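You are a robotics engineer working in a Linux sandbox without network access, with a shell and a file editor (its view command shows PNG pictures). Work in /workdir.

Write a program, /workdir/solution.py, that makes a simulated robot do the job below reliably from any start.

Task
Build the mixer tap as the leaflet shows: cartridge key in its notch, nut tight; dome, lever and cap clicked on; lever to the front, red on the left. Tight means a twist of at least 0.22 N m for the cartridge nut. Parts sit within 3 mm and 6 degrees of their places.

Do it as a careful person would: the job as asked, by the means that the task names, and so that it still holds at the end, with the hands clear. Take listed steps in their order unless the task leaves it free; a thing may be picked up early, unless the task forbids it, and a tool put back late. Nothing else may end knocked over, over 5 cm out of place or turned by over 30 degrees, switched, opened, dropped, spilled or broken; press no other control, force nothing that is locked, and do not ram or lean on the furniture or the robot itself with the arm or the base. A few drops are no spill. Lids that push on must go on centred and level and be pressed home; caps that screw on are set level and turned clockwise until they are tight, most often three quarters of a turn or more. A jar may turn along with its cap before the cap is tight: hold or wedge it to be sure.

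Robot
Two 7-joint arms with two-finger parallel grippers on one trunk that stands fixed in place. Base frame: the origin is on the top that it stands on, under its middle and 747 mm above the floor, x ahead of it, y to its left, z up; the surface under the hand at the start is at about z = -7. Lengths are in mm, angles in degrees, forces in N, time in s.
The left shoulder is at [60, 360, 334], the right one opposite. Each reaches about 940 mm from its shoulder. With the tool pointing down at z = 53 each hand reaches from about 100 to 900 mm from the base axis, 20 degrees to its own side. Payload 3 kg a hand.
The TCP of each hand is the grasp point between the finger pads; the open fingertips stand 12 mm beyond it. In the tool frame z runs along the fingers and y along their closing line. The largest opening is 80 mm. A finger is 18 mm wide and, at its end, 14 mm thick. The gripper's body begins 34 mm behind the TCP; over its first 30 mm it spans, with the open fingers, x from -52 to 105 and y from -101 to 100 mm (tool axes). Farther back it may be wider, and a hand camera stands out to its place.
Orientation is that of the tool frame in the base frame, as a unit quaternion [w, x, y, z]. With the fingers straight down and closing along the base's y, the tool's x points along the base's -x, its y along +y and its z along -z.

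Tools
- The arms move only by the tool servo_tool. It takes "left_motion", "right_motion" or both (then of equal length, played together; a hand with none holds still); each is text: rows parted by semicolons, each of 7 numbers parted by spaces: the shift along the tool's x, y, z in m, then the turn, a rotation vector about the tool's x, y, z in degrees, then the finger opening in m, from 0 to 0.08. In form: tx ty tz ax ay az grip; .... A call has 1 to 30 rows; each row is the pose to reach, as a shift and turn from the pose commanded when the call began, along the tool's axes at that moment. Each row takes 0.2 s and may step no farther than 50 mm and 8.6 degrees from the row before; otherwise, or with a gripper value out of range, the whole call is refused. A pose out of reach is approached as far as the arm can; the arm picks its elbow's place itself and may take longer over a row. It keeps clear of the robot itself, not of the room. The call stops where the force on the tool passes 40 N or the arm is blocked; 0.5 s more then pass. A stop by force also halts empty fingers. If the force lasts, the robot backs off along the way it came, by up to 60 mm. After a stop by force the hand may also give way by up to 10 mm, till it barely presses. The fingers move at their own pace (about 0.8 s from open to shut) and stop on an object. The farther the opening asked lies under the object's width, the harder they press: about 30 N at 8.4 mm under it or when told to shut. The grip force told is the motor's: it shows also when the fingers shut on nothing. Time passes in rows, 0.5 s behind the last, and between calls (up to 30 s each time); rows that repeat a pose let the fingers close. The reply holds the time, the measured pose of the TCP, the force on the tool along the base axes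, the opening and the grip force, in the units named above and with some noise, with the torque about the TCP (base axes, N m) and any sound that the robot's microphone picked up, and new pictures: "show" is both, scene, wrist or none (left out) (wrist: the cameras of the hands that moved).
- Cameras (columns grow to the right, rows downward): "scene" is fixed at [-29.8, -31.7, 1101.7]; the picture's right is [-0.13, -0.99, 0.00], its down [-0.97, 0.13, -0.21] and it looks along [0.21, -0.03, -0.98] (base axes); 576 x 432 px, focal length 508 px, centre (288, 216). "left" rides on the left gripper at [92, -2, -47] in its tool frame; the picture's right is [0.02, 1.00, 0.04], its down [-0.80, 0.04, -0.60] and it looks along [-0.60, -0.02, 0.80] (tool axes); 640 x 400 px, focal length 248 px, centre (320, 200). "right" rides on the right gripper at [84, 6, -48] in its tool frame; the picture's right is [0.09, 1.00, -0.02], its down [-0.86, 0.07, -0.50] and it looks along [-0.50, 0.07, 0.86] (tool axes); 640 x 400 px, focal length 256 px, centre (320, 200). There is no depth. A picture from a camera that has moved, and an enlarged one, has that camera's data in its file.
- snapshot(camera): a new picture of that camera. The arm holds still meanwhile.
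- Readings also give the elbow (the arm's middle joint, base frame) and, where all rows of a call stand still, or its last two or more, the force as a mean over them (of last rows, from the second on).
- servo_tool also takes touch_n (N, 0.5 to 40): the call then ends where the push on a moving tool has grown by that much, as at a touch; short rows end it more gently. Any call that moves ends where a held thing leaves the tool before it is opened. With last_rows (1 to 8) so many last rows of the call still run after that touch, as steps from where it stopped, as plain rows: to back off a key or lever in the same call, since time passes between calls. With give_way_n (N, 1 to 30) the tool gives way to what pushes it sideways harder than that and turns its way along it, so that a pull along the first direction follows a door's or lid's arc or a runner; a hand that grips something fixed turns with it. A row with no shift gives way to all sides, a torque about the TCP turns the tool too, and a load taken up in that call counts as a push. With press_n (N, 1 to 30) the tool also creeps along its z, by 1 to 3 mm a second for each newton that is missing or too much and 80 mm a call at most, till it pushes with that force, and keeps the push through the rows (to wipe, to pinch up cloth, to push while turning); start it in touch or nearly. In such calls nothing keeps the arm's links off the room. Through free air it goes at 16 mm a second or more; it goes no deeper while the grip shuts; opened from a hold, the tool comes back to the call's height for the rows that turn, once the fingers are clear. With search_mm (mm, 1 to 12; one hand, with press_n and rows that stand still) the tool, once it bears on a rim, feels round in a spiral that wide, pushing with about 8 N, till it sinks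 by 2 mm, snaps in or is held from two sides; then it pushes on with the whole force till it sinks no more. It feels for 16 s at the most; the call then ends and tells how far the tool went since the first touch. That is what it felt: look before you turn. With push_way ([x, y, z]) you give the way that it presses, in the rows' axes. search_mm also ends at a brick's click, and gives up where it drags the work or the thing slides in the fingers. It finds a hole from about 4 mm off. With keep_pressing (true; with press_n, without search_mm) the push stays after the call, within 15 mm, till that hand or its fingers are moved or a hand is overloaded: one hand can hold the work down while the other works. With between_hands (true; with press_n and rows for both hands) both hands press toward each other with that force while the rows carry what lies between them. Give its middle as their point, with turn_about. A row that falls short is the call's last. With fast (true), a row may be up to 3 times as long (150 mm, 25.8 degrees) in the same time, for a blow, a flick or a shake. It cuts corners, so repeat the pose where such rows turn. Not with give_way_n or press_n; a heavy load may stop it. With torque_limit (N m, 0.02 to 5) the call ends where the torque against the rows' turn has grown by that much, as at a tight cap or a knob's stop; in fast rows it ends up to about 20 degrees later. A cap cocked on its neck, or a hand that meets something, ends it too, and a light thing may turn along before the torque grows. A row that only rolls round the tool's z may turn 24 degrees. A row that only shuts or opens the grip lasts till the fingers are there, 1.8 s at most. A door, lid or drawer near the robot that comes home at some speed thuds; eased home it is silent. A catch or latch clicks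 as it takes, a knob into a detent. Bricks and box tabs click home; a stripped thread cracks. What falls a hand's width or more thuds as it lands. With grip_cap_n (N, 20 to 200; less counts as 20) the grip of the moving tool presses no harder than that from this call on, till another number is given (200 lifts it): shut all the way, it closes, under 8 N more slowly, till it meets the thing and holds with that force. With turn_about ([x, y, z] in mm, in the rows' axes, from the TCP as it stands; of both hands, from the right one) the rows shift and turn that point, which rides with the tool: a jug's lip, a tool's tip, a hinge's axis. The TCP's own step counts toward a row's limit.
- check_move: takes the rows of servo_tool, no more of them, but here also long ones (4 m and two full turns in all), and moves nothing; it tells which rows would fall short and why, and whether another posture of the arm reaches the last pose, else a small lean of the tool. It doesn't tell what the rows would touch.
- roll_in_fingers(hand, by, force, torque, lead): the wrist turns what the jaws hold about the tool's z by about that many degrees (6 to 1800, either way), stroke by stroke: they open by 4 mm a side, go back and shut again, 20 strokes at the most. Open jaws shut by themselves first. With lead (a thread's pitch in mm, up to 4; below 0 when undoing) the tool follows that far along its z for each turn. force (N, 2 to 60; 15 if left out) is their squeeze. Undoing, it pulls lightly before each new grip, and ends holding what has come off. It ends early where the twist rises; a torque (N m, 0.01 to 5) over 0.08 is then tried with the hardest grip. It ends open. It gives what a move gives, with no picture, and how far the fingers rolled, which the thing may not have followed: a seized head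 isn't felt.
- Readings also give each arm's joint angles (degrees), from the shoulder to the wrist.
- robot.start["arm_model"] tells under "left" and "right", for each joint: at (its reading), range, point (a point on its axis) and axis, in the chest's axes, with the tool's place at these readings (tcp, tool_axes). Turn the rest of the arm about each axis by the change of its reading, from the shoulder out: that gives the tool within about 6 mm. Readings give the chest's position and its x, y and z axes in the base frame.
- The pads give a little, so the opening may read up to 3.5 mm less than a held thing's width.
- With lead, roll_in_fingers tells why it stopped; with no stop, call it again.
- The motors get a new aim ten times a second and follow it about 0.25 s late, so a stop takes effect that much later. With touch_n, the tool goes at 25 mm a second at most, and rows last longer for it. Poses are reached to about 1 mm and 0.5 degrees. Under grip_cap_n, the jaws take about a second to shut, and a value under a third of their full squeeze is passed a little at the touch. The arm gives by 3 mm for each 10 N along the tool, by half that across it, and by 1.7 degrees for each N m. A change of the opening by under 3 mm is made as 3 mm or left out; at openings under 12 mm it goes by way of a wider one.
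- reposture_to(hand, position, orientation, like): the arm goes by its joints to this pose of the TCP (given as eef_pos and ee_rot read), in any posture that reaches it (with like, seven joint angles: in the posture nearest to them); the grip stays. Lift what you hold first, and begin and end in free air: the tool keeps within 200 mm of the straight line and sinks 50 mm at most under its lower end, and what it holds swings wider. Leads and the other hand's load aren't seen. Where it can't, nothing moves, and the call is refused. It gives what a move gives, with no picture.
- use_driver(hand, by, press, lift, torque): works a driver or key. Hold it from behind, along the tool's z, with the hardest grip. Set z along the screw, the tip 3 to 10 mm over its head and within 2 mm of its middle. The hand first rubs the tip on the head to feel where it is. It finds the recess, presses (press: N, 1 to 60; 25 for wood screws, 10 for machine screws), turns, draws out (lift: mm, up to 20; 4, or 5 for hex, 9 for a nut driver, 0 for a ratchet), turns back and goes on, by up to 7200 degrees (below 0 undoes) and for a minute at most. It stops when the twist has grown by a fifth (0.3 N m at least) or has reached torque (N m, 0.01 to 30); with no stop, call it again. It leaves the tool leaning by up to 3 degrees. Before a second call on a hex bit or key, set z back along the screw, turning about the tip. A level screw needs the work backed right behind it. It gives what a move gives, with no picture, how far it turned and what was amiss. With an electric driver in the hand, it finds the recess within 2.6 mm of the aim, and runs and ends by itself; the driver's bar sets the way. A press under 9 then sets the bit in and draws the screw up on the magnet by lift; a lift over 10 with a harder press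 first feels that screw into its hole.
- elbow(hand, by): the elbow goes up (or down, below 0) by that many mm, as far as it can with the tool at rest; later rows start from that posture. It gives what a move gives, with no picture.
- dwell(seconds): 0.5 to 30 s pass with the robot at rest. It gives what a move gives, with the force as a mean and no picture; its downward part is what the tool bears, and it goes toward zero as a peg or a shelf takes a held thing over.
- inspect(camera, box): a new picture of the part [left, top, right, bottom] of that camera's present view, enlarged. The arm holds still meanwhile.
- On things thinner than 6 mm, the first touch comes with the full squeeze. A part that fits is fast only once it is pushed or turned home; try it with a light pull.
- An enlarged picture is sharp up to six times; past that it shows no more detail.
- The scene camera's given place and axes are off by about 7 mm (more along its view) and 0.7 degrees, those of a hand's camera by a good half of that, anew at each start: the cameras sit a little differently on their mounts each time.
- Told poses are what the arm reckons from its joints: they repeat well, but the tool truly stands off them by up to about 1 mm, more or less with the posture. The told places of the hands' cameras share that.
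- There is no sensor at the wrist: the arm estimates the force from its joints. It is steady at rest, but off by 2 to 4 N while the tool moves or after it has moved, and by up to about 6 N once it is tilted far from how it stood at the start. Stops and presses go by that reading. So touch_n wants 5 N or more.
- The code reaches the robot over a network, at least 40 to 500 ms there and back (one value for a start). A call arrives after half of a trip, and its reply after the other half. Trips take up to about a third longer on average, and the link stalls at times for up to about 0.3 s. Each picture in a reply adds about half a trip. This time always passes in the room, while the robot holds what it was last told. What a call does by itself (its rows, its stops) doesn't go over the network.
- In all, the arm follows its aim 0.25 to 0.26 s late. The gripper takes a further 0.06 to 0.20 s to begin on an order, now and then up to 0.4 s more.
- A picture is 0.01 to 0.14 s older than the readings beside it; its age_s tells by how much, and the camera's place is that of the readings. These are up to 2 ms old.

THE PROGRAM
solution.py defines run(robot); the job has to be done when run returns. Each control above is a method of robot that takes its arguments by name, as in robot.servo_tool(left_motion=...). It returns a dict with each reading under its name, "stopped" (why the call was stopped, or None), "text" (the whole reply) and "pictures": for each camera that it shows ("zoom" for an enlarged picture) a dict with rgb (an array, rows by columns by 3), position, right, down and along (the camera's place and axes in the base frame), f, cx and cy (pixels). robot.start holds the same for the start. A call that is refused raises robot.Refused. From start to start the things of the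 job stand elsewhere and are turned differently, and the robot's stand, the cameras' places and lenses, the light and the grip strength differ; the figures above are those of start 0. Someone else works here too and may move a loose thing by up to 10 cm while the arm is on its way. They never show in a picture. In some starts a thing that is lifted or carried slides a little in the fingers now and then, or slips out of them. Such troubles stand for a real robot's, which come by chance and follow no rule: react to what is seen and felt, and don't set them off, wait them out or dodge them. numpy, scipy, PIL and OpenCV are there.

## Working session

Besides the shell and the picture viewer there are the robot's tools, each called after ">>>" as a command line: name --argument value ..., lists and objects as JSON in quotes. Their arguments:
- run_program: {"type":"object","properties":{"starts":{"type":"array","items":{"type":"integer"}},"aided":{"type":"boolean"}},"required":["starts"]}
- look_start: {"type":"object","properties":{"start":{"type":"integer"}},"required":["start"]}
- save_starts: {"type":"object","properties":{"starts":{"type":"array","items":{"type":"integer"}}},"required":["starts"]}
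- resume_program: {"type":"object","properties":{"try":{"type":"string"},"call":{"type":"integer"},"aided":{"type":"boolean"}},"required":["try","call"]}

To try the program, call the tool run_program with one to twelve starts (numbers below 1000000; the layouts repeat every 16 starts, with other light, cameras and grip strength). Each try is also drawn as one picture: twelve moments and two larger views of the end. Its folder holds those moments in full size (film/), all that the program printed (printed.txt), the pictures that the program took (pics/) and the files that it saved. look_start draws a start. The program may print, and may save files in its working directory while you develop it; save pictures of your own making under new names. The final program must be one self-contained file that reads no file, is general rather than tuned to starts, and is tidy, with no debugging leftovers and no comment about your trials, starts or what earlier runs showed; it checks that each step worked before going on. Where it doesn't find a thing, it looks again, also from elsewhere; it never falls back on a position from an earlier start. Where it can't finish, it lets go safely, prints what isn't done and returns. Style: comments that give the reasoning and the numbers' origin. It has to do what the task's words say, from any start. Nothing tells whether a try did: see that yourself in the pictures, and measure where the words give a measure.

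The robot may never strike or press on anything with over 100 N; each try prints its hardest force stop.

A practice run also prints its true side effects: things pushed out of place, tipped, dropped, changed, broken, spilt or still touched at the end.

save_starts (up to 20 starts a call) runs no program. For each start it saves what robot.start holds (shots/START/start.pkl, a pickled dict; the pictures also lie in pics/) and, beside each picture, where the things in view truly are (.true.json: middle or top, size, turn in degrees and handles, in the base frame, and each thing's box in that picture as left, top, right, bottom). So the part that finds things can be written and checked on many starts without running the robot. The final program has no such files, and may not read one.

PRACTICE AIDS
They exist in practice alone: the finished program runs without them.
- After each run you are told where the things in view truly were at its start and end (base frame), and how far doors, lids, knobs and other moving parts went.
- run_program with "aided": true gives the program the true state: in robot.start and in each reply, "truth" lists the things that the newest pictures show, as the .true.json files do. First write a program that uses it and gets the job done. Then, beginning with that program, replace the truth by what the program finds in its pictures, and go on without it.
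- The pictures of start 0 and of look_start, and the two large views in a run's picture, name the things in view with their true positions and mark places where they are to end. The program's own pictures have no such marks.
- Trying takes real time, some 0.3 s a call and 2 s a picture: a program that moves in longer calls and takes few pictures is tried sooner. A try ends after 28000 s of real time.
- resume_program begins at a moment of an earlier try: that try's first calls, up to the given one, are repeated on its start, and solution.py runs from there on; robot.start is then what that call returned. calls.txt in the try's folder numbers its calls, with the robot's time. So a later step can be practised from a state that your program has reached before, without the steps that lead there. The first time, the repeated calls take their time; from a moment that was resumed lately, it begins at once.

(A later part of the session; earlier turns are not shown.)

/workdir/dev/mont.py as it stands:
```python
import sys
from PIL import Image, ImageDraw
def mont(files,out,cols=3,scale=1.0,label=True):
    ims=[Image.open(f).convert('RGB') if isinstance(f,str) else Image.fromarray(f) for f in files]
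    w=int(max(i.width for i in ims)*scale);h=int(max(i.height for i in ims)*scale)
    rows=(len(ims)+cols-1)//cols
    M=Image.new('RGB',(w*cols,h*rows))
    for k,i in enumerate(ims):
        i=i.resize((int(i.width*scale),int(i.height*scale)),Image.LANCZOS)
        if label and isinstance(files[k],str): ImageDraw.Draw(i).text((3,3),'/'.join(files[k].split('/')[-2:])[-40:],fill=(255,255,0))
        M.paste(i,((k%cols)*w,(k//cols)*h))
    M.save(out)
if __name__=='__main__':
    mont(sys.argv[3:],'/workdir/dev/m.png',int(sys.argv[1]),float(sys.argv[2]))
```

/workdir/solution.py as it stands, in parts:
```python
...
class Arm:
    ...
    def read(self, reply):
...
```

```bash
cd /workdir && sed -n 290,560p src/7_job.py
```

```text
        thing.pose = arm.pose @ before
        view = arm.look(*thing.ball(10, core=True))
        centred = shift(y=-before[1, 3]) @ before
        guesses = [arm.pose @ turn(y=tip) @ centred for tip in range(-30, 31, 3)]
        pose, share = match([view], thing.model, guesses, (7, 0.8, 8), (4, 0.5, 4, 1, 8, 2),
                            keep=6, axes=arm.pose[:3, :3])
        if share < SEEN:
            raise Trouble(f'the {plan.step.name} does not sit well in the fingers')
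        thing.pose, plan.grip = pose, inverse(pose) @ arm.pose
        return apart(before, inverse(plan.grip))

    def resting_places(self, plan):
        """Ways to set the held part down on the bare top, where either hand will get at it."""
        arm, thing = plan.arm, plan.thing
        terrain = self.terrain(also=[self.seated(step) for step in self.to_do])
        fingers, room = finger_points(WIDE), distance_from(terrain.heights > self.table)
        tip = 13 * (thing.kind == 'spout')
        z = self.table + thing.model.height + thing.model.radius * np.radians(tip)
        for x, y, yaw in itertools.product(range(250, 500, 40), range(-440, 441, 40), range(0, 360, 45)):
            pose = posed((x, y, z), yaw, tip)
            free = room[COARSE.index(apply(pose, thing.underside()))].min()
            if free > 25:
                end = pose @ plan.grip
                cost = effort(arm, end, fingers, terrain, 110) + max(110 - free, 0)
                cost += 0.03 * (gap(arm.pose, end) + abs(y) + abs(arm.twist(end) - arm.twist(arm.pose)))
                yield Way(cost, arm, [raised(end, 45), end])

    def set_down(self):
        """Sets the held part down on a free spot, and returns it."""
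        plan, arm = self.held, self.held.arm
        over, end = self.easiest(self.resting_places(plan), 'table').poses
        self.travel(arm, over)
        now = replace(plan)
        with contextlib.suppress(Trouble):  # it has to go down however it sits in the fingers
            self.check_hold(now)
        # Where it has pivoted, the hand levels it as far as it can without meeting the top.
        level = end @ inverse(plan.grip) @ now.grip
        ends = [blend(level, end, part) for part in np.linspace(0, 1, 5)]
        end = max(ends, key=lambda pose: min(apply(pose, arm.hand)[:, 2].min(), self.table + 5))
        plan.grip = now.grip @ inverse(level) @ end
        arm.move(raised(end, 40), pace=8)
        arm.push(raised(end, -6), 8, pace=2.5)
        self.let_go(self.loose)
        return plan.thing

    def let_go(self, things):
        """Opens and lifts the hand; its part now counts among those things."""
        plan, arm = self.held, self.held.arm
        plan.thing.pose = arm.pose @ inverse(plan.grip)
        things.append(plan.thing)
        self.held, arm.load = None, []
        arm.set_opening(max(arm.width, self.scale * plan.step.width) + PLAY)
        top = self.top() if things is self.fitted else plan.thing.top()
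        arm.go(raised(arm.aim, top + 30 - arm.aim[2, 3]), pace=8)
        self.fast = arm.clicked and plan.step.clicks

    def free_hands(self):
        """After a trouble: sets down what is held, and opens and lifts the hands."""
        if self.held:
            plan, arm = self.held, self.held.arm
            arm.set_opening(0)  # fingers that have lost their part may not have shut yet
            at_tap = gap(arm.pose, self.body.pose) < 20
            holds_tap = at_tap and not self.grips(plan) and arm.pose[2, 3] < self.top() + TIP
            for _ in range(3):
                if self.held and arm.width > 3 and not holds_tap:
                    with contextlib.suppress(*self.troubles):
                        self.set_down()
            if self.held and self.grips(plan):  # rather than drop it, it is lowered where it is
                arm.push(raised(arm.aim, self.table + TIP - arm.aim[2, 3]), 8, pace=4)
            if self.held:  # what was lost over the tap may well have fallen into place
                self.let_go(self.fitted if at_tap else [])
        for arm in self.arms:
            if arm.pose[2, 3] < (self.top() if self.body else 0) + 15:
                arm.set_opening(max(arm.opening, arm.width + PLAY * (arm.opening == 0)))
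                arm.go(raised(arm.aim, 45), pace=8)
            arm.unflip()

    # ---- Fitting it

    def over_seat(self, height):
        """The hand's pose when the part that it holds is that far over its seat."""
        plan = self.held
        return self.trued(plan.arm, raised(plan.goal @ plan.grip, height))

    def put(self):
        """Carries the held part over the tap, starts it gently, and slides it on. It is never
        forced: where it sticks, it is lifted and measured again."""
        plan, step, arm = self.held, self.held.step, self.held.arm
        if plan.goal is None:
            raise Trouble(f'no grip on the {step.name} serves to fit it')
        over, started = self.over(step), self.scale * (step.entry - step.seat) - 4
        self.travel(arm, self.over_seat(over))
        for more in (0, 4, 8):
            for _ in range(3):
                if self.check_hold(plan) < 2.5:
                    break
                arm.move(self.over_seat(over), pace=5, touch_n=8)
            arm.move(self.over_seat(over - 10), pace=4, touch_n=8)
            short = self.short(step, plan.grip)
            if self.lower(started, 10 + more) and self.lower(short, step.push + more, short == step.short):
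                self.let_go(self.fitted)
                return
            arm.move(self.over_seat(over), pace=3)
        raise Trouble(f'the {step.name} does not go on')

    def lower(self, height, force, bearing=True):
        """Lowers the held part to a height over its seat, and bears on it there. Where it
        catches on an edge it is jiggled, a little wider each time. Returns whether it got there."""
        plan, arm = self.held, self.held.arm
        goal, caught, sizes = self.over_seat(height), np.inf, []
        while True:
            arm.push(raised(goal, -GIVE * force * bearing), force)
            if not self.grips(plan):
                raise Trouble(f'the {plan.step.name} slipped')
            left = arm.pose[2, 3] - goal[2, 3]
            if left < caught - 2.5:  # this is another edge
                caught, sizes = left, [0.8, 1.4, 2.0]
            if left < CLOSE or not sizes:
                return left < CLOSE
            self.jiggle(sizes.pop(0))

    def jiggle(self, size):
        """Circles the held part and turns it to and fro, under a push of 6 N."""
        arm = self.held.arm
        axis, poses = (arm.aim @ inverse(self.held.grip))[:3, 3], []
        for angle in np.linspace(0, 4 * np.pi, 25):
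            radius = size * min(angle, 4 * np.pi - angle, 2) / 2
            poses.append(shift(*axis + (radius * np.cos(angle), radius * np.sin(angle), -6 * GIVE))
                         @ turn(z=4 * size * np.sin(angle / 2)) @ shift(*-axis) @ arm.aim)
        arm.servo(poses)

    # ---- Getting it home

    def over_tap(self, z, opening, yaw=None):
        """Brings a hand upright over the tap, turned about as asked, from where it can go down
        to z. Returns its arm, and its pose down there."""
        self.freshen()
        terrain, fingers = self.terrain([self.body, *self.fitted]), finger_points(opening)
        lift, ways = self.top() + 30 - z, []
        for arm, more in itertools.product(self.arms, range(-180, 180, 15)):
            upright = turn(z=more + (hand_yaw(arm.pose) if yaw is None else yaw)) @ DOWN
            pose = self.trued(arm, placed(upright, (*self.body.pose[:2, 3], z)))
            cost = effort(arm, pose, fingers, terrain, lift) + 0.05 * abs(more)
            ways.append(Way(cost + 0.02 * gap(arm.pose, pose), arm, [raised(pose, lift), pose]))
        way = self.easiest(ways, 'tap')
        way.arm.opening = opening
        self.travel(way.arm, way.poses[0])
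        return way.arm, way.poses[1]

    def gauge(self, step):
        """Measures the pending part on the tap. Returns whether it was seen there."""
        seated, others = self.seated(step), [self.body, *self.fitted[:-1]]
        core = self.model(step.kind, screens=others, round_only=True)
        highest = max(other.top() for other in others) + core.height + 5 - seated.pose[2, 3]
        fits, yaw = [], None
        for margin in (14, 25):
            arm, _ = self.over_tap(self.top() + 30, WIDE, yaw)
            view, yaw = arm.look(*seated.ball(margin, core=True)), hand_yaw(arm.pose) + 80
            view.moved(arm.pose @ inverse(self.trued(arm, arm.pose)))
            near = [raised(seated.pose, z) for z in (0, 4, 8)]
            fits.append((*match([view], core, near, (0.8, 0.8, 2.4), (0.5, 0.5, 3, 2, 2, 0)), view))
            if fits[-1][1] < 0.6:
                far = [raised(seated.pose, z) @ turn(x, y) for z in np.arange(0, highest, 8)
                       for x in range(-21, 22, 7) for y in range(-21, 22, 7)]
                fits.append((*match([view], core, far, (6, 6, 4), (4, 4, 4, 5, 5, 0), 1.5, 8), view))
            if fits[-1][1] > 0.6:
                break
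        pose, share, view = max(fits, key=lambda fit: fit[1])
        if share < SEEN or pose[2, 3] < seated.pose[2, 3] - 3.5:  # that is the part below it
            return False
        if step.kind in ('lever', 'cap'):  # the cartridge only goes down with its key in the notch
            model = self.model(step.kind, screens=others)
            right, best = (best_turn([view], model, turned(pose, span)) for span in (20, 180))
            pose = best[0] if best[1] > right[1] + 0.15 else right[0]  # a near tie tells nothing
            pose, _ = refine([view], model, pose, (0.5, 0.5, 1, 1, 1, 20))
        self.pending.pose = pose
        return True

    def excess(self, step):
        """How far over its seat the pending part was seen."""
        return self.pending.pose[2, 3] - self.seated(step).pose[2, 3]

    def askew(self, step):
        """Whether the pending part has to come off again."""
        pose, seat = self.pending.pose, self.seated(step).pose
        if self.fast or (step.kind == 'ring' and self.excess(step) < step.slack):
            return False
        turned = abs(wrap(heading(pose[:3, 0]) - heading(seat[:3, 0])))
        return (self.excess(step) > step.slack or gap(pose, seat) > 3 or lean(pose) > 8
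                or (step.facing is not None and turned > (4 if step.kind == 'cap' else 8)))

    def is_home(self, step, efforts):
        excess = self.excess(step)
        if self.fast or step.kind == 'nut':
            return self.fast and excess < 3
        if step.clicks:  # a click that wasn't heard has to be seen, after a second press
            return excess < CLOSE and efforts > 1
        if step is STEPS[0]:  # the spout pushes this ring on
            return excess < 25
        return excess < (3 if efforts > 1 else CLOSE)

    def press(self, step):
        """Presses on the pending part with the fingertips. Returns whether it clicked."""
        pose, force = self.pending.pose, CLICK if step.clicks else step.push + 4
        yaw = heading(pose[:3, 2]) + 90 if lean(pose) > 4 else None  # a finger on the higher side
        arm, touch = self.over_tap(self.pending.top(step.span) + TIP, self.scale * step.span, yaw)
        over, palm = arm.aim, touch[2, 3] + 30 - self.body.pose[2, 3]
        arm.clicked = False
        arm.go(raised(touch, 4), pace=4, touch_n=8)
        arm.push(raised(touch, -min(self.excess(step) + GIVE * force + 1, palm)), force)
        arm.move(over, pace=12)
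        return arm.clicked

    def screw(self, step):
        """Screws the nut down. Returns whether it held against 0.4 N m, twice running: that is
        well over the 0.22 asked for, yet under what the pads can pass on."""
        z = self.pending.pose[2, 3] + self.scale * step.tips + TIP
        arm, grip = self.over_tap(z, self.scale * step.width + PLAY)
        arm.move(grip, pace=5, touch_n=10)
        if self.fast:  # tight though not down, so it is cocked on its thread
            arm.roll(-400, lead=-1.5)
        tight = False
        for _ in range(6):  # the thread has about four turns of 1.5 mm
            tight = arm.roll(600, lead=1.5, torque=0.4) and arm.reply['fingers rolled'] < 20
            if tight:
                break
        arm.move(raised(arm.aim, self.top() + 30 - arm.aim[2, 3]), pace=12)
        return tight

    def centre_spout(self):
        """The nut may drag the spout round by a few degrees. Fingers that shut on the place
        where its tube belongs swing it back."""
        spout, step = self.fitted[1], replace(STEPS[1], out=72.0, tips=-12.0, width=20.9)
        terrain, fingers, ways = self.terrain(without=[spout]), finger_points(WIDE), []
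        for arm, (toll, grips) in itertools.product(self.arms, self.grips_for(step, spout, fingers)):
            for grip in grips.values():
                pose = self.trued(arm, spout.pose @ grip)
                cost = toll + effort(arm, pose, fingers, terrain, HOVER) + 0.02 * gap(arm.pose, pose)
                ways.append(Plan(cost, arm, [raised(pose, HOVER), pose], step, spout, grip, None))
        plan = self.easiest(ways, 'spout')
        arm, (over, pose) = plan.arm, plan.poses
        arm.opening = WIDE
        self.travel(arm, over)
        arm.move(pose, pace=5, touch_n=8)
        arm.set_opening(45)
        for opening in range(41, 16, -4):  # by small steps, so as not to fling it
            arm.set_opening(opening)
        if not self.grips(plan):
            raise Trouble('the spout does not point to the front')
        arm.set_opening(WIDE)
        arm.move(over, pace=12)


def run(robot):
    job = Job(robot)
    try:
        job.build()
        print('The tap is built.')
    except job.troubles as trouble:
        print(f'Giving up: {trouble}')
        print('Not done:', ', '.join(step.name for step in job.to_do))
    for arm in job.arms:
        with contextlib.suppress(*job.troubles):
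            job.park(arm)
```

```bash
cd /workdir && cat dev/x2.py && cat dev/build.py && cat dev/rec.py && cat dev/guard.py 2>/dev/null; ls dev
```

```text
NAMES=dict(spout='swivel spout',cartridge='mixer cartridge',nut='cartridge nut',dome='dome cover',lever='mixer lever',cap='red and blue index cap',stop='heat stop ring',ring='glide ring')
def truth_of(job,kind,near):
    r=job.arms[0].robot;c=[]
    for cam in ('scene',):
        c+=[t for t in r.snapshot(camera=cam)['truth'] if t['name']==NAMES[kind]]
    return min(c,key=lambda t:np.linalg.norm(t['centre'][:2]-near[:2]),default=None)
def run(robot):
    job=Job(robot);job.prepare();rng=np.random.default_rng(int(abs(job.body.pose[0,3])*10))
    for k in (1,7,3,8,4,6,0):
        st=STEPS[k]
        for trial in range(4 if k in(1,7,3,8) else 2):
            try:
                job.take(st,[t for t in job.loose if t.kind==st.kind][-1:]);p=job.held;arm=p.arm
                goal=job.seated(st).pose if p.goal is None else p.goal
                route=job.routes(arm,raised(goal@p.grip,job.over(st)))[0]
                route=[r for r in route if gap(r,job.body.pose)>50] or route[:1];n=rng.integers(1,len(route)+1);route=route[:n]
                piv=np.eye(4);ang=0
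                if k in(1,7):
                    ang=rng.uniform(0,45)*np.sign(inverse(p.grip)[1,1]);arm.move(raised(route[0],30));piv=turn(y=ang)
                    route=[raised(r,25)@piv for r in route]
                arm.move(route[0],*route[:-3],pace=30)
                arm.opening=min(arm.width+14,80);last=route[-3:];arm.servo([*last,last[-1],last[-1]]);at=arm.pose[:3,3]
                job.held=None;arm.load=[];arm.go(raised(arm.aim,60)@inverse(piv));job.park(arm)
                t=truth_of(job,st.kind,at)
                log('DROP',st.kind,at.round(),'piv %.0f'%ang,t and (t['centre'],t['yaw'],'TILT',t['tilt']),'call',arm.robot.n)
                if not t or t['tilt']>25:
                    if t:
                        job.loose.append(Thing(job.model('cartridge'),shift(*t['centre'])));dump(job,'d'+st.kind)
                    break
                m=p.thing.model;yaw=t['yaw']+dict(cartridge=90,cap=180).get(st.kind,-90)
                off=dict(spout=(-52,0,-2),lever=(-32,0,9),cartridge=(-1.5,0,2)).get(st.kind,(0,0,m.height/2))
                p.thing.pose=posed(t['centre'],yaw,t['tilt']*(k==1))@shift(*off);job.loose.append(p.thing)
            except job.troubles as e:
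                job.free_hands()
                if not [t for t in job.loose if t.kind==st.kind]: break
import glob,sys
src=''.join(open(f).read() for f in sorted(glob.glob('/workdir/src/*.py'))).rstrip()+'\n'
open('/workdir/dev/sol.py','w').write(src)
extra=''.join('\n\n'+open(f'/workdir/dev/{n}.py').read() for n in sys.argv[1:])
open('/workdir/solution.py','w').write(src+extra)
import pickle,os,sys
np.set_printoptions(suppress=True,precision=2,linewidth=200)
def log(*a):
    with open('log.txt','a') as f: print(*a,file=f)
def P(p): return '[%.1f %.1f %.1f|y%.1f l%.1f]'%(*p[:3,3],heading(p[:3,0]) if p[2,2]>0 else wrap(hand_yaw(p)),min(lean(p),180-lean(p)))
_n=[0];_view_of=Arm.view_of
def view_of(self,picture,rgb=None,factor=1):
    v=_view_of(self,picture,rgb,factor);_n[0]+=1;v.n=_n[0];os.makedirs('v',exist_ok=True)
    raw=np.clip(picture['rgb'] if rgb is None else rgb,0,255).astype(np.uint8)
    who=sys._getframe(2).f_code.co_name
    pickle.dump((dict(rgb=raw,focal=v.focal,centre=v.centre+.5,camera=v.camera,tool=v.tool,opening=v.opening),self.palette and vars(self.palette)),open(f'v/{v.n:03d}_{self.side}_{who}.pkl','wb'))
    log('   view',v.n,who);return v
Arm.view_of=view_of
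class Spy:
    def __init__(s,r): s.r=r;s.start=r.start;s.Refused=r.Refused;s.n=0
    def __getattr__(s,name):
        def call(**k):
            s.n+=1;r=getattr(s.r,name)(**k)
            if name not in('inspect','snapshot'):
                side=k.get('hand') or ('left' if 'left_motion' in k else 'right');rows=k.get(side+'_motion','').count(';')+1
                extra=' | '.join(l for l in r['text'].split('\n') if l and 'joints allow' not in l and not l.startswith(('left_','right_','chest','time')))
                st=''
                if side+'_eef_pos' in r: st='%s w%.1f F%s T%s q%s'%(r[side+'_eef_pos'],r[side+'_gripper_width'],np.round(r[side+'_wrist_force']).astype(int).tolist(),np.round(r[side+'_wrist_torque'],2).tolist(),np.round(r[side+'_joint angles']).astype(int).tolist())
                log(' #%d'%s.n,name.replace('servo_tool','s'),side[0],rows,{a:b for a,b in k.items() if 'motion' not in a} or '',st.replace(', ',','),extra[:400])
            return r
        return call

def dump(job,name):
    T=lambda t:t and (t.kind,t.pose)
    st={k:vars(job)[k] for k in('table','scale','ground','fast','stale')}
    arms=[{k:(vars(v) if k=='palette' else v) for k,v in vars(a).items() if k not in('robot','reply')} for a in job.arms]
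    pickle.dump((st,arms,[job.rims.get(a) for a in job.arms],[T(t) for t in job.loose],[T(t) for t in job.fitted],T(job.body),T(job.base),job.arms[0].robot.n),open(f'state_{name}.pkl','wb'))
    log('STATE',name,'call',job.arms[0].robot.n)
def undump(robot,run,name):
    import glob
    st,arms,rims,loose,fitted,body,base,n=pickle.load(open(glob.glob(f'/workdir/runs/{run}*/state_{name}.pkl')[0],'rb'))
    job=Job.__new__(Job);vars(job).update(st,arms=[],mistaken=[],lookouts=itertools.cycle(LOOKOUTS[1:]+LOOKOUTS[:1]),held=None,refused=[],unlucky=[],chosen=None,to_do=STEPS[len(fitted):])
    if robot: robot=Spy(robot);robot.n=n;job.troubles=(Trouble,robot.Refused);r=robot.dwell(seconds=.5)
    for d in arms:
        a=Arm.__new__(Arm);vars(a).update(d);a.robot=robot;a.load=[];a.hand=hand_points(a.mount);a.clicked=False;a.palette=Palette.__new__(Palette);vars(a.palette).update(d['palette']);job.arms.append(a)
        if robot:
            a.read(r)
            if apart(a.aim,a.pose)>2.5: a.forget_aim()
    T=lambda t:Thing(job.model(t[0]),t[1])
    job.rims=dict(zip(job.arms,rims));job.loose=[T(t) for t in loose];job.fitted=[T(t) for t in fitted];job.body=T(body);job.base=T(base);return job
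def wrapm(cls,name):
    old=getattr(cls,name)
    def deco(f): setattr(cls,name,lambda self,*a,**k:f(lambda:old(self,*a,**k),self,*a,**k))
    return deco
_match=match;_sh=[]
def match(*a,**k):
    r=_match(*a,**k);_sh.append(round(r[1],2));_sh[:-6]=[];_fit[0]=r[0];return r
_fit=[None]
@wrapm(Bench,'survey')
def _(f,s,v,w):
    f()
    for t in s.loose: log('  FIND',t.kind,P(t.pose))
@wrapm(Arm,'servo')
def _(f,s,*a,**k): r=f();log('      err',(s.pose-s.aim)[:3,3],rotation_vector(s.pose@inverse(s.aim)));return r
@wrapm(Bench,'measure_tap')
def _(f,s,a): f();log('TAP %.3f'%s.scale,s.rims[a].ravel(),P(s.body.pose),'back %.1f'%heading(s.base.pose[:3,0]),_sh[-1])
@wrapm(Bench,'locate')
def _(f,s,v,t): _sh.clear();p=t.pose;r=f();log('LOCATE',t.kind,'v%d'%v.n,P(p),'->',P(t.pose),max(_sh),r or 'LOST');return r
@wrapm(Bench,'easiest')
def _(f,s,w,what):
    n=len(s.refused)
    try: return f()
    finally:
        if len(s.refused)>n: log('REFUSED',what,len(s.refused)-n)
@wrapm(Job,'approach')
def _(f,s,st,th): p=f();log('PLAN',p.arm.side,round(p.cost),P(p.thing.pose@p.grip),'rel',P(p.grip),'ASIDE' if p.goal is None else '');return p
@wrapm(Job,'check_hold')
def _(f,s,p):
    g=p.grip
    try: return f()
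    finally: d=inverse(p.arm.pose)@_fit[0]@g;log('HOLD',p.step.kind,'v%d'%_n[0],d[:3,3].round(1),rotation_vector(d).round(1),_sh[-1],'w',p.arm.width)
def H(s): p=s.held;return 'H %.1f'%(((p.arm.pose@inverse(p.grip))[2,3]-s.body.pose[2,3])/s.scale)
@wrapm(Job,'lower')
def _(f,s,h,*a): r=f();p=s.held;log('LOWER',p.step.kind,r,(p.arm.pose-s.over_seat(h))[:3,3].round(1),H(s),'CLICK' if p.arm.clicked else '');return r
@wrapm(Job,'jiggle')
def _(f,s,size): p=s.held;log('JIGGLE',p.step.kind,size,H(s),(p.arm.pose-s.over_seat(0))[:2,3]);f()
@wrapm(Job,'gauge')
def _(f,s,st):
    _sh.clear();r=f();p=s.pending.pose;t=s.seated(st);log('GAUGE',t.kind,'v%d'%_n[0],r and '%s l%.1f y%.1f'%((p-t.pose)[:3,3].round(1),lean(p),wrap(heading(p[:3,0])-heading(t.pose[:3,0]))),*_sh);return r
for _name in ('press','screw'):
    @wrapm(Job,_name)
    def _(f,s,a,_name=_name): r=f();log(_name.upper(),r);return r
@wrapm(Job,'set_down')
def _(f,s): t=f();log('SETDOWN',t.kind,P(t.pose));return t
@wrapm(Job,'fit')
def _(f,s,step):
    k=9-len(s.to_do)
    if not os.path.exists(f'state_{k}.pkl'): dump(s,k)
    f()
@wrapm(Job,'make_room')
def _(f,s):
    if not os.path.exists('state_r.pkl'): dump(s,'r')
    f()
@wrapm(Job,'free_hands')
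def _(f,s): log('TROUBLE',str(sys.exc_info()[1])[:200]);f()
_Job_init=Job.__init__
Job.__init__=lambda s,robot:_Job_init(s,Spy(robot))

_print=print
def print(*a,**k):
    if 'file' in k or not str(a[0]).startswith('Trying'): _print(*a,**k)
@wrapm(Job,'centre_spout')
def _(f,s): f();log('CENTRED',s.chosen.arm.side,round(s.chosen.cost))
_run=run
def run(robot):
    import traceback
    try: _run(robot)
    except Exception as e:
        open('crash.txt','w').write(traceback.format_exc());print('CRASH',repr(e)[:200],traceback.extract_tb(e.__traceback__)[-1].lineno)
ba.py
body1.py
build.py
cal.pkl
data.py
deta.pkl
detb.pkl
fits14.pkl
geo2.py
guard.py
l.sh
lib0.py
m.png
mkdata.py
mont.py
notch.py
padgeo.py
prof.py
py
rec.py
scenes0.png
scenes1.png
scenes2.png
scenes3.png
show.py
sol.py
st.py
sub.py
sum.sh
surveys.pkl
t1.py
t_cap2.py
t_det.py
t_drops.py
t_fb.py
t_ground.py
t_key.py
t_loc.py
t_pad.py
t_pad2.py
t_plan.py
t_plan2.py
t_post.py
t_press.py
t_rep.py
t_slides.py
t_x.py
tr.sh
v.py
vis0.py
vs.py
x1.py
x2.py
x3.py
x4.py
x5.py
x_survey.py
xput.py
```

```bash
cd /workdir && ls runs/042_start20; grep -n -i -E "not where|STATE|DROP" runs/042_start20/log.txt | cut -c1-200 | head -30
```

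```text
calls.txt
film
film.png
log.txt
pics
printed.txt
solution.py
state_dlever.pkl
state_dring.pkl
v
190:DROP spout [295. 121. 151.] piv -40 ([256.0, 146.0, 27.0], -23.0, 'TILT', 17) call 117
246:DROP spout [312. 139. 160.] piv -24 ([324.0, 178.0, 27.0], -48.0, 'TILT', 17) call 149
302:DROP spout [357. 208. 162.] piv 9 ([333.0, 175.0, 27.0], -45.0, 'TILT', 17) call 181
350:DROP spout [368. 186. 162.] piv 24 ([356.0, 195.0, 27.0], -33.0, 'TILT', 17) call 207
402:DROP lever [330. -28. 129.] piv -13 ([491.0, -20.0, 16.0], 72.0, 'TILT', 0) call 237
450:DROP lever [453.  -5. 129.] piv 10 ([368.0, -39.0, 16.0], 11.0, 'TILT', 90) call 263
451:STATE dlever call 263
468:TROUBLE the cartridge is not where it was seen
483:TROUBLE the cartridge is not where it was seen
498:TROUBLE the cartridge is not where it was seen
513:TROUBLE the cartridge is not where it was seen
530:TROUBLE the red and blue cap is not where it was seen
545:TROUBLE the red and blue cap is not where it was seen
560:TROUBLE the red and blue cap is not where it was seen
575:TROUBLE the red and blue cap is not where it was seen
621:DROP nut [274. -10. 102.] piv 0 ([273.0, -10.0, 8.0], -143.0, 'TILT', 0) call 354
671:DROP nut [273.  -9. 102.] piv 0 ([272.0, -10.0, 8.0], -143.0, 'TILT', 0) call 383
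717:DROP dome [387. -18. 127.] piv 0 ([395.0, -75.0, 13.0], -46.0, 'TILT', 0) call 409
763:DROP dome [394. -54. 106.] piv 0 ([396.0, -76.0, 13.0], -46.0, 'TILT', 0) call 434
856:DROP ring [351. 119. 121.] piv 0 ([320.0, 232.0, 10.0], 28.0, 'TILT', 180) call 503
857:STATE dring call 503
```

```bash
cd /workdir && for s in 20 21 25 29; do echo == $s; grep -E "FIND (cart|cap)|LOCATE (cart|cap)" runs/042_start$s/log.txt | cut -c1-150 | head -8; done; sed -n 452,470p runs/042_start20/log.txt | cut -c1-200
```

```text
== 20
  FIND cap [249.9 54.6 13.6|y63.7 l0.0]
  FIND cartridge [210.1 -196.4 33.2|y160.3 l0.0]
LOCATE cartridge v21 [368.0 -39.0 16.0|y0.0 l0.0] -> [368.0 -39.0 16.0|y0.0 l0.0] 0.27 LOST
LOCATE cartridge v22 [368.0 -39.0 16.0|y0.0 l0.0] -> [368.0 -39.0 16.0|y0.0 l0.0] 0.26 LOST
LOCATE cartridge v23 [368.0 -39.0 16.0|y0.0 l0.0] -> [368.0 -39.0 16.0|y0.0 l0.0] 0.25 LOST
LOCATE cartridge v24 [368.0 -39.0 16.0|y0.0 l0.0] -> [368.0 -39.0 16.0|y0.0 l0.0] 0.23 LOST
LOCATE cap v25 [249.9 54.6 13.6|y63.7 l0.0] -> [249.9 54.6 13.6|y63.7 l0.0] 0.02 LOST
LOCATE cap v26 [249.9 54.6 13.6|y63.7 l0.0] -> [249.9 54.6 13.6|y63.7 l0.0] 0.02 LOST
== 21
  FIND cartridge [522.0 -231.8 34.2|y167.5 l0.0]
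  FIND cap [482.2 -129.8 7.1|y-120.4 l0.0]
LOCATE cartridge v20 [493.0 19.0 7.0|y0.0 l0.0] -> [493.0 19.0 7.0|y0.0 l0.0] 0.28 LOST
LOCATE cartridge v21 [493.0 19.0 7.0|y0.0 l0.0] -> [493.0 19.0 7.0|y0.0 l0.0] 0.29 LOST
LOCATE cartridge v22 [493.0 19.0 7.0|y0.0 l0.0] -> [493.0 19.0 7.0|y0.0 l0.0] 0.31 LOST
LOCATE cartridge v23 [493.0 19.0 7.0|y0.0 l0.0] -> [493.0 19.0 7.0|y0.0 l0.0] 0.32 LOST
LOCATE cap v24 [482.2 -129.8 7.1|y-120.4 l0.0] -> [482.2 -129.3 7.4|y-115.4 l0.1] 0.82 True
LOCATE cap v25 [461.0 -193.0 5.4|y-105.0 l0.0] -> [460.9 -193.4 6.9|y-104.8 l0.1] 0.86 True
== 25
  FIND cap [157.2 -239.4 10.3|y-146.9 l0.0]
  FIND cartridge [236.9 118.7 30.1|y-151.3 l0.0]
LOCATE cartridge v17 [393.0 -370.0 13.0|y0.0 l0.0] -> [393.0 -370.0 13.0|y0.0 l0.0] 0.22 LOST
LOCATE cartridge v18 [393.0 -370.0 13.0|y0.0 l0.0] -> [393.0 -370.0 13.0|y0.0 l0.0] 0.2 LOST
LOCATE cartridge v19 [393.0 -370.0 13.0|y0.0 l0.0] -> [393.0 -370.0 13.0|y0.0 l0.0] 0.16 LOST
LOCATE cartridge v20 [393.0 -370.0 13.0|y0.0 l0.0] -> [393.0 -370.0 13.0|y0.0 l0.0] 0.23 LOST
LOCATE cap v21 [157.2 -239.4 10.3|y-146.9 l0.0] -> [156.4 -239.0 9.8|y-148.2 l0.3] 0.87 True
== 29
  FIND cartridge [353.5 -18.7 26.1|y-144.5 l0.0]
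  FIND cap [180.1 -130.1 7.0|y68.4 l0.0]
LOCATE cartridge v19 [300.0 -8.0 10.0|y0.0 l0.0] -> [300.0 -8.0 10.0|y0.0 l0.0] 0.26 LOST
LOCATE cartridge v20 [300.0 -8.0 10.0|y0.0 l0.0] -> [300.0 -8.0 10.0|y0.0 l0.0] 0.29 LOST
LOCATE cartridge v21 [300.0 -8.0 10.0|y0.0 l0.0] -> [300.0 -8.0 10.0|y0.0 l0.0] 0.24 LOST
LOCATE cartridge v22 [300.0 -8.0 10.0|y0.0 l0.0] -> [300.0 -8.0 10.0|y0.0 l0.0] 0.26 LOST
LOCATE cap v23 [180.1 -130.1 7.0|y68.4 l0.0] -> [180.1 -130.1 7.0|y68.4 l0.0] 0.4 LOST
LOCATE cap v24 [180.1 -130.1 7.0|y68.4 l0.0] -> [180.1 -130.1 7.0|y68.4 l0.0] 0.38 LOST
 #264 check_move r 21   every row is in reach
 #265 check_move r 17   every row is in reach
 #266 s r 8  [342.5,-656.1,347.5] w80.0 F[1,-2,-1] T[0.09,0.09,0.06] q[-24,-27,-20,142,-10,64,-2] 
      err [ 0.26  0.14 -0.74] [-0.14 -0.07  0.22]
 #267 s r 8  [419.9,-472.4,265.4] w80.0 F[1,-2,0] T[0.08,0.09,0.07] q[-6,-25,-11,155,-6,50,-21] 
      err [-0.1   0.33 -0.02] [-0.12  0.11 -0.13]
 #268 s r 14  [420.4,-245.7,182.2] w80.0 F[1,-2,-2] T[0.11,0.11,0.02] q[17,-14,0,159,0,34,-37] 
      err [ 0.4  -0.14 -0.39] [-0.1  -0.05  0.15]
 #269 s r 12  [367.7,-38.6,99.7] w80.0 F[2,-1,-1] T[0.08,0.12,0.02] q[32,10,13,148,-6,22,-48] 
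      err [-0.3   0.4  -0.07] [-0.24 -0.1  -0.04]
 #270 s r 1  [368.1,-38.8,98.5] w80.0 F[2,-1,0] T[0.06,0.18,0.07] q[32,10,13,148,-6,22,-48] 
      err [0.1  0.2  0.25] [-0.07 -0.09 -0.04]
 #271 s r 2 {'touch_n': 10} [367.5,-39.3,89.7] w80.0 F[3,-1,-2] T[-0.01,0.34,0.08] q[32,12,12,148,-8,21,-48] 
      err [-0.5  -0.3   0.28] [-0.07 -0.09 -0.04]
   view 21 approach
LOCATE cartridge v21 [368.0 -39.0 16.0|y0.0 l0.0] -> [368.0 -39.0 16.0|y0.0 l0.0] 0.27 LOST
TROUBLE the cartridge is not where it was seen
 #273 s r 3  [367.6,-39.4,89.8] w80.0 F[3,-1,-2] T[-0.02,0.35,0.11] q[32,12,12,148,-8,21,-48] 
      err [-0.36 -0.38  0.37] [-0.07 -0.09 -0.05]
```

```bash
cd /workdir && cat dev/vs.py; python3 dev/vs.py 0.66 042_20:25 042_29:23 042_20:21 042_21:20 042_25:17 042_29:19
```

```text
# usage: vs.py scale run:n ...
import sys;sys.path.insert(0,'/workdir/dev')
import glob,pickle,cv2
from mont import mont
sc=float(sys.argv[1]);ims=[]
for a in sys.argv[2:]:
    run,n=a.split(':');f=glob.glob(f'/workdir/runs/{run.replace("_","_start")}/v/{int(n):03d}_*')[0];im=pickle.load(open(f,'rb'))[0]['rgb'].copy()
    if im.shape[1]>640: im=cv2.resize(im,(640,400),interpolation=cv2.INTER_AREA)
    cv2.putText(im,a+f.split('/')[-1][3:-4],(3,22),0,.8,(255,255,0),2);ims.append(im)
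mont(ims,'/workdir/dev/m.png',min(len(ims),int(1300/(640*sc))),sc)
```

View /workdir/dev/m.png

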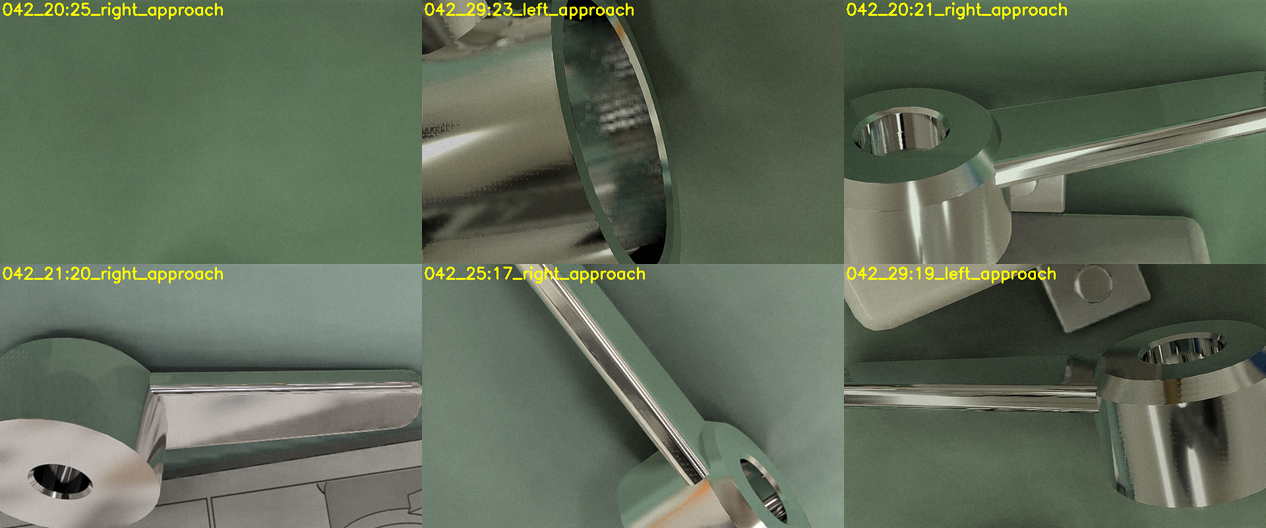

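```bash
cd /workdir && python3 dev/build.py rec guard && python3 -c "import ast;ast.parse(open('solution.py').read())"
```

```text
(no output)
```

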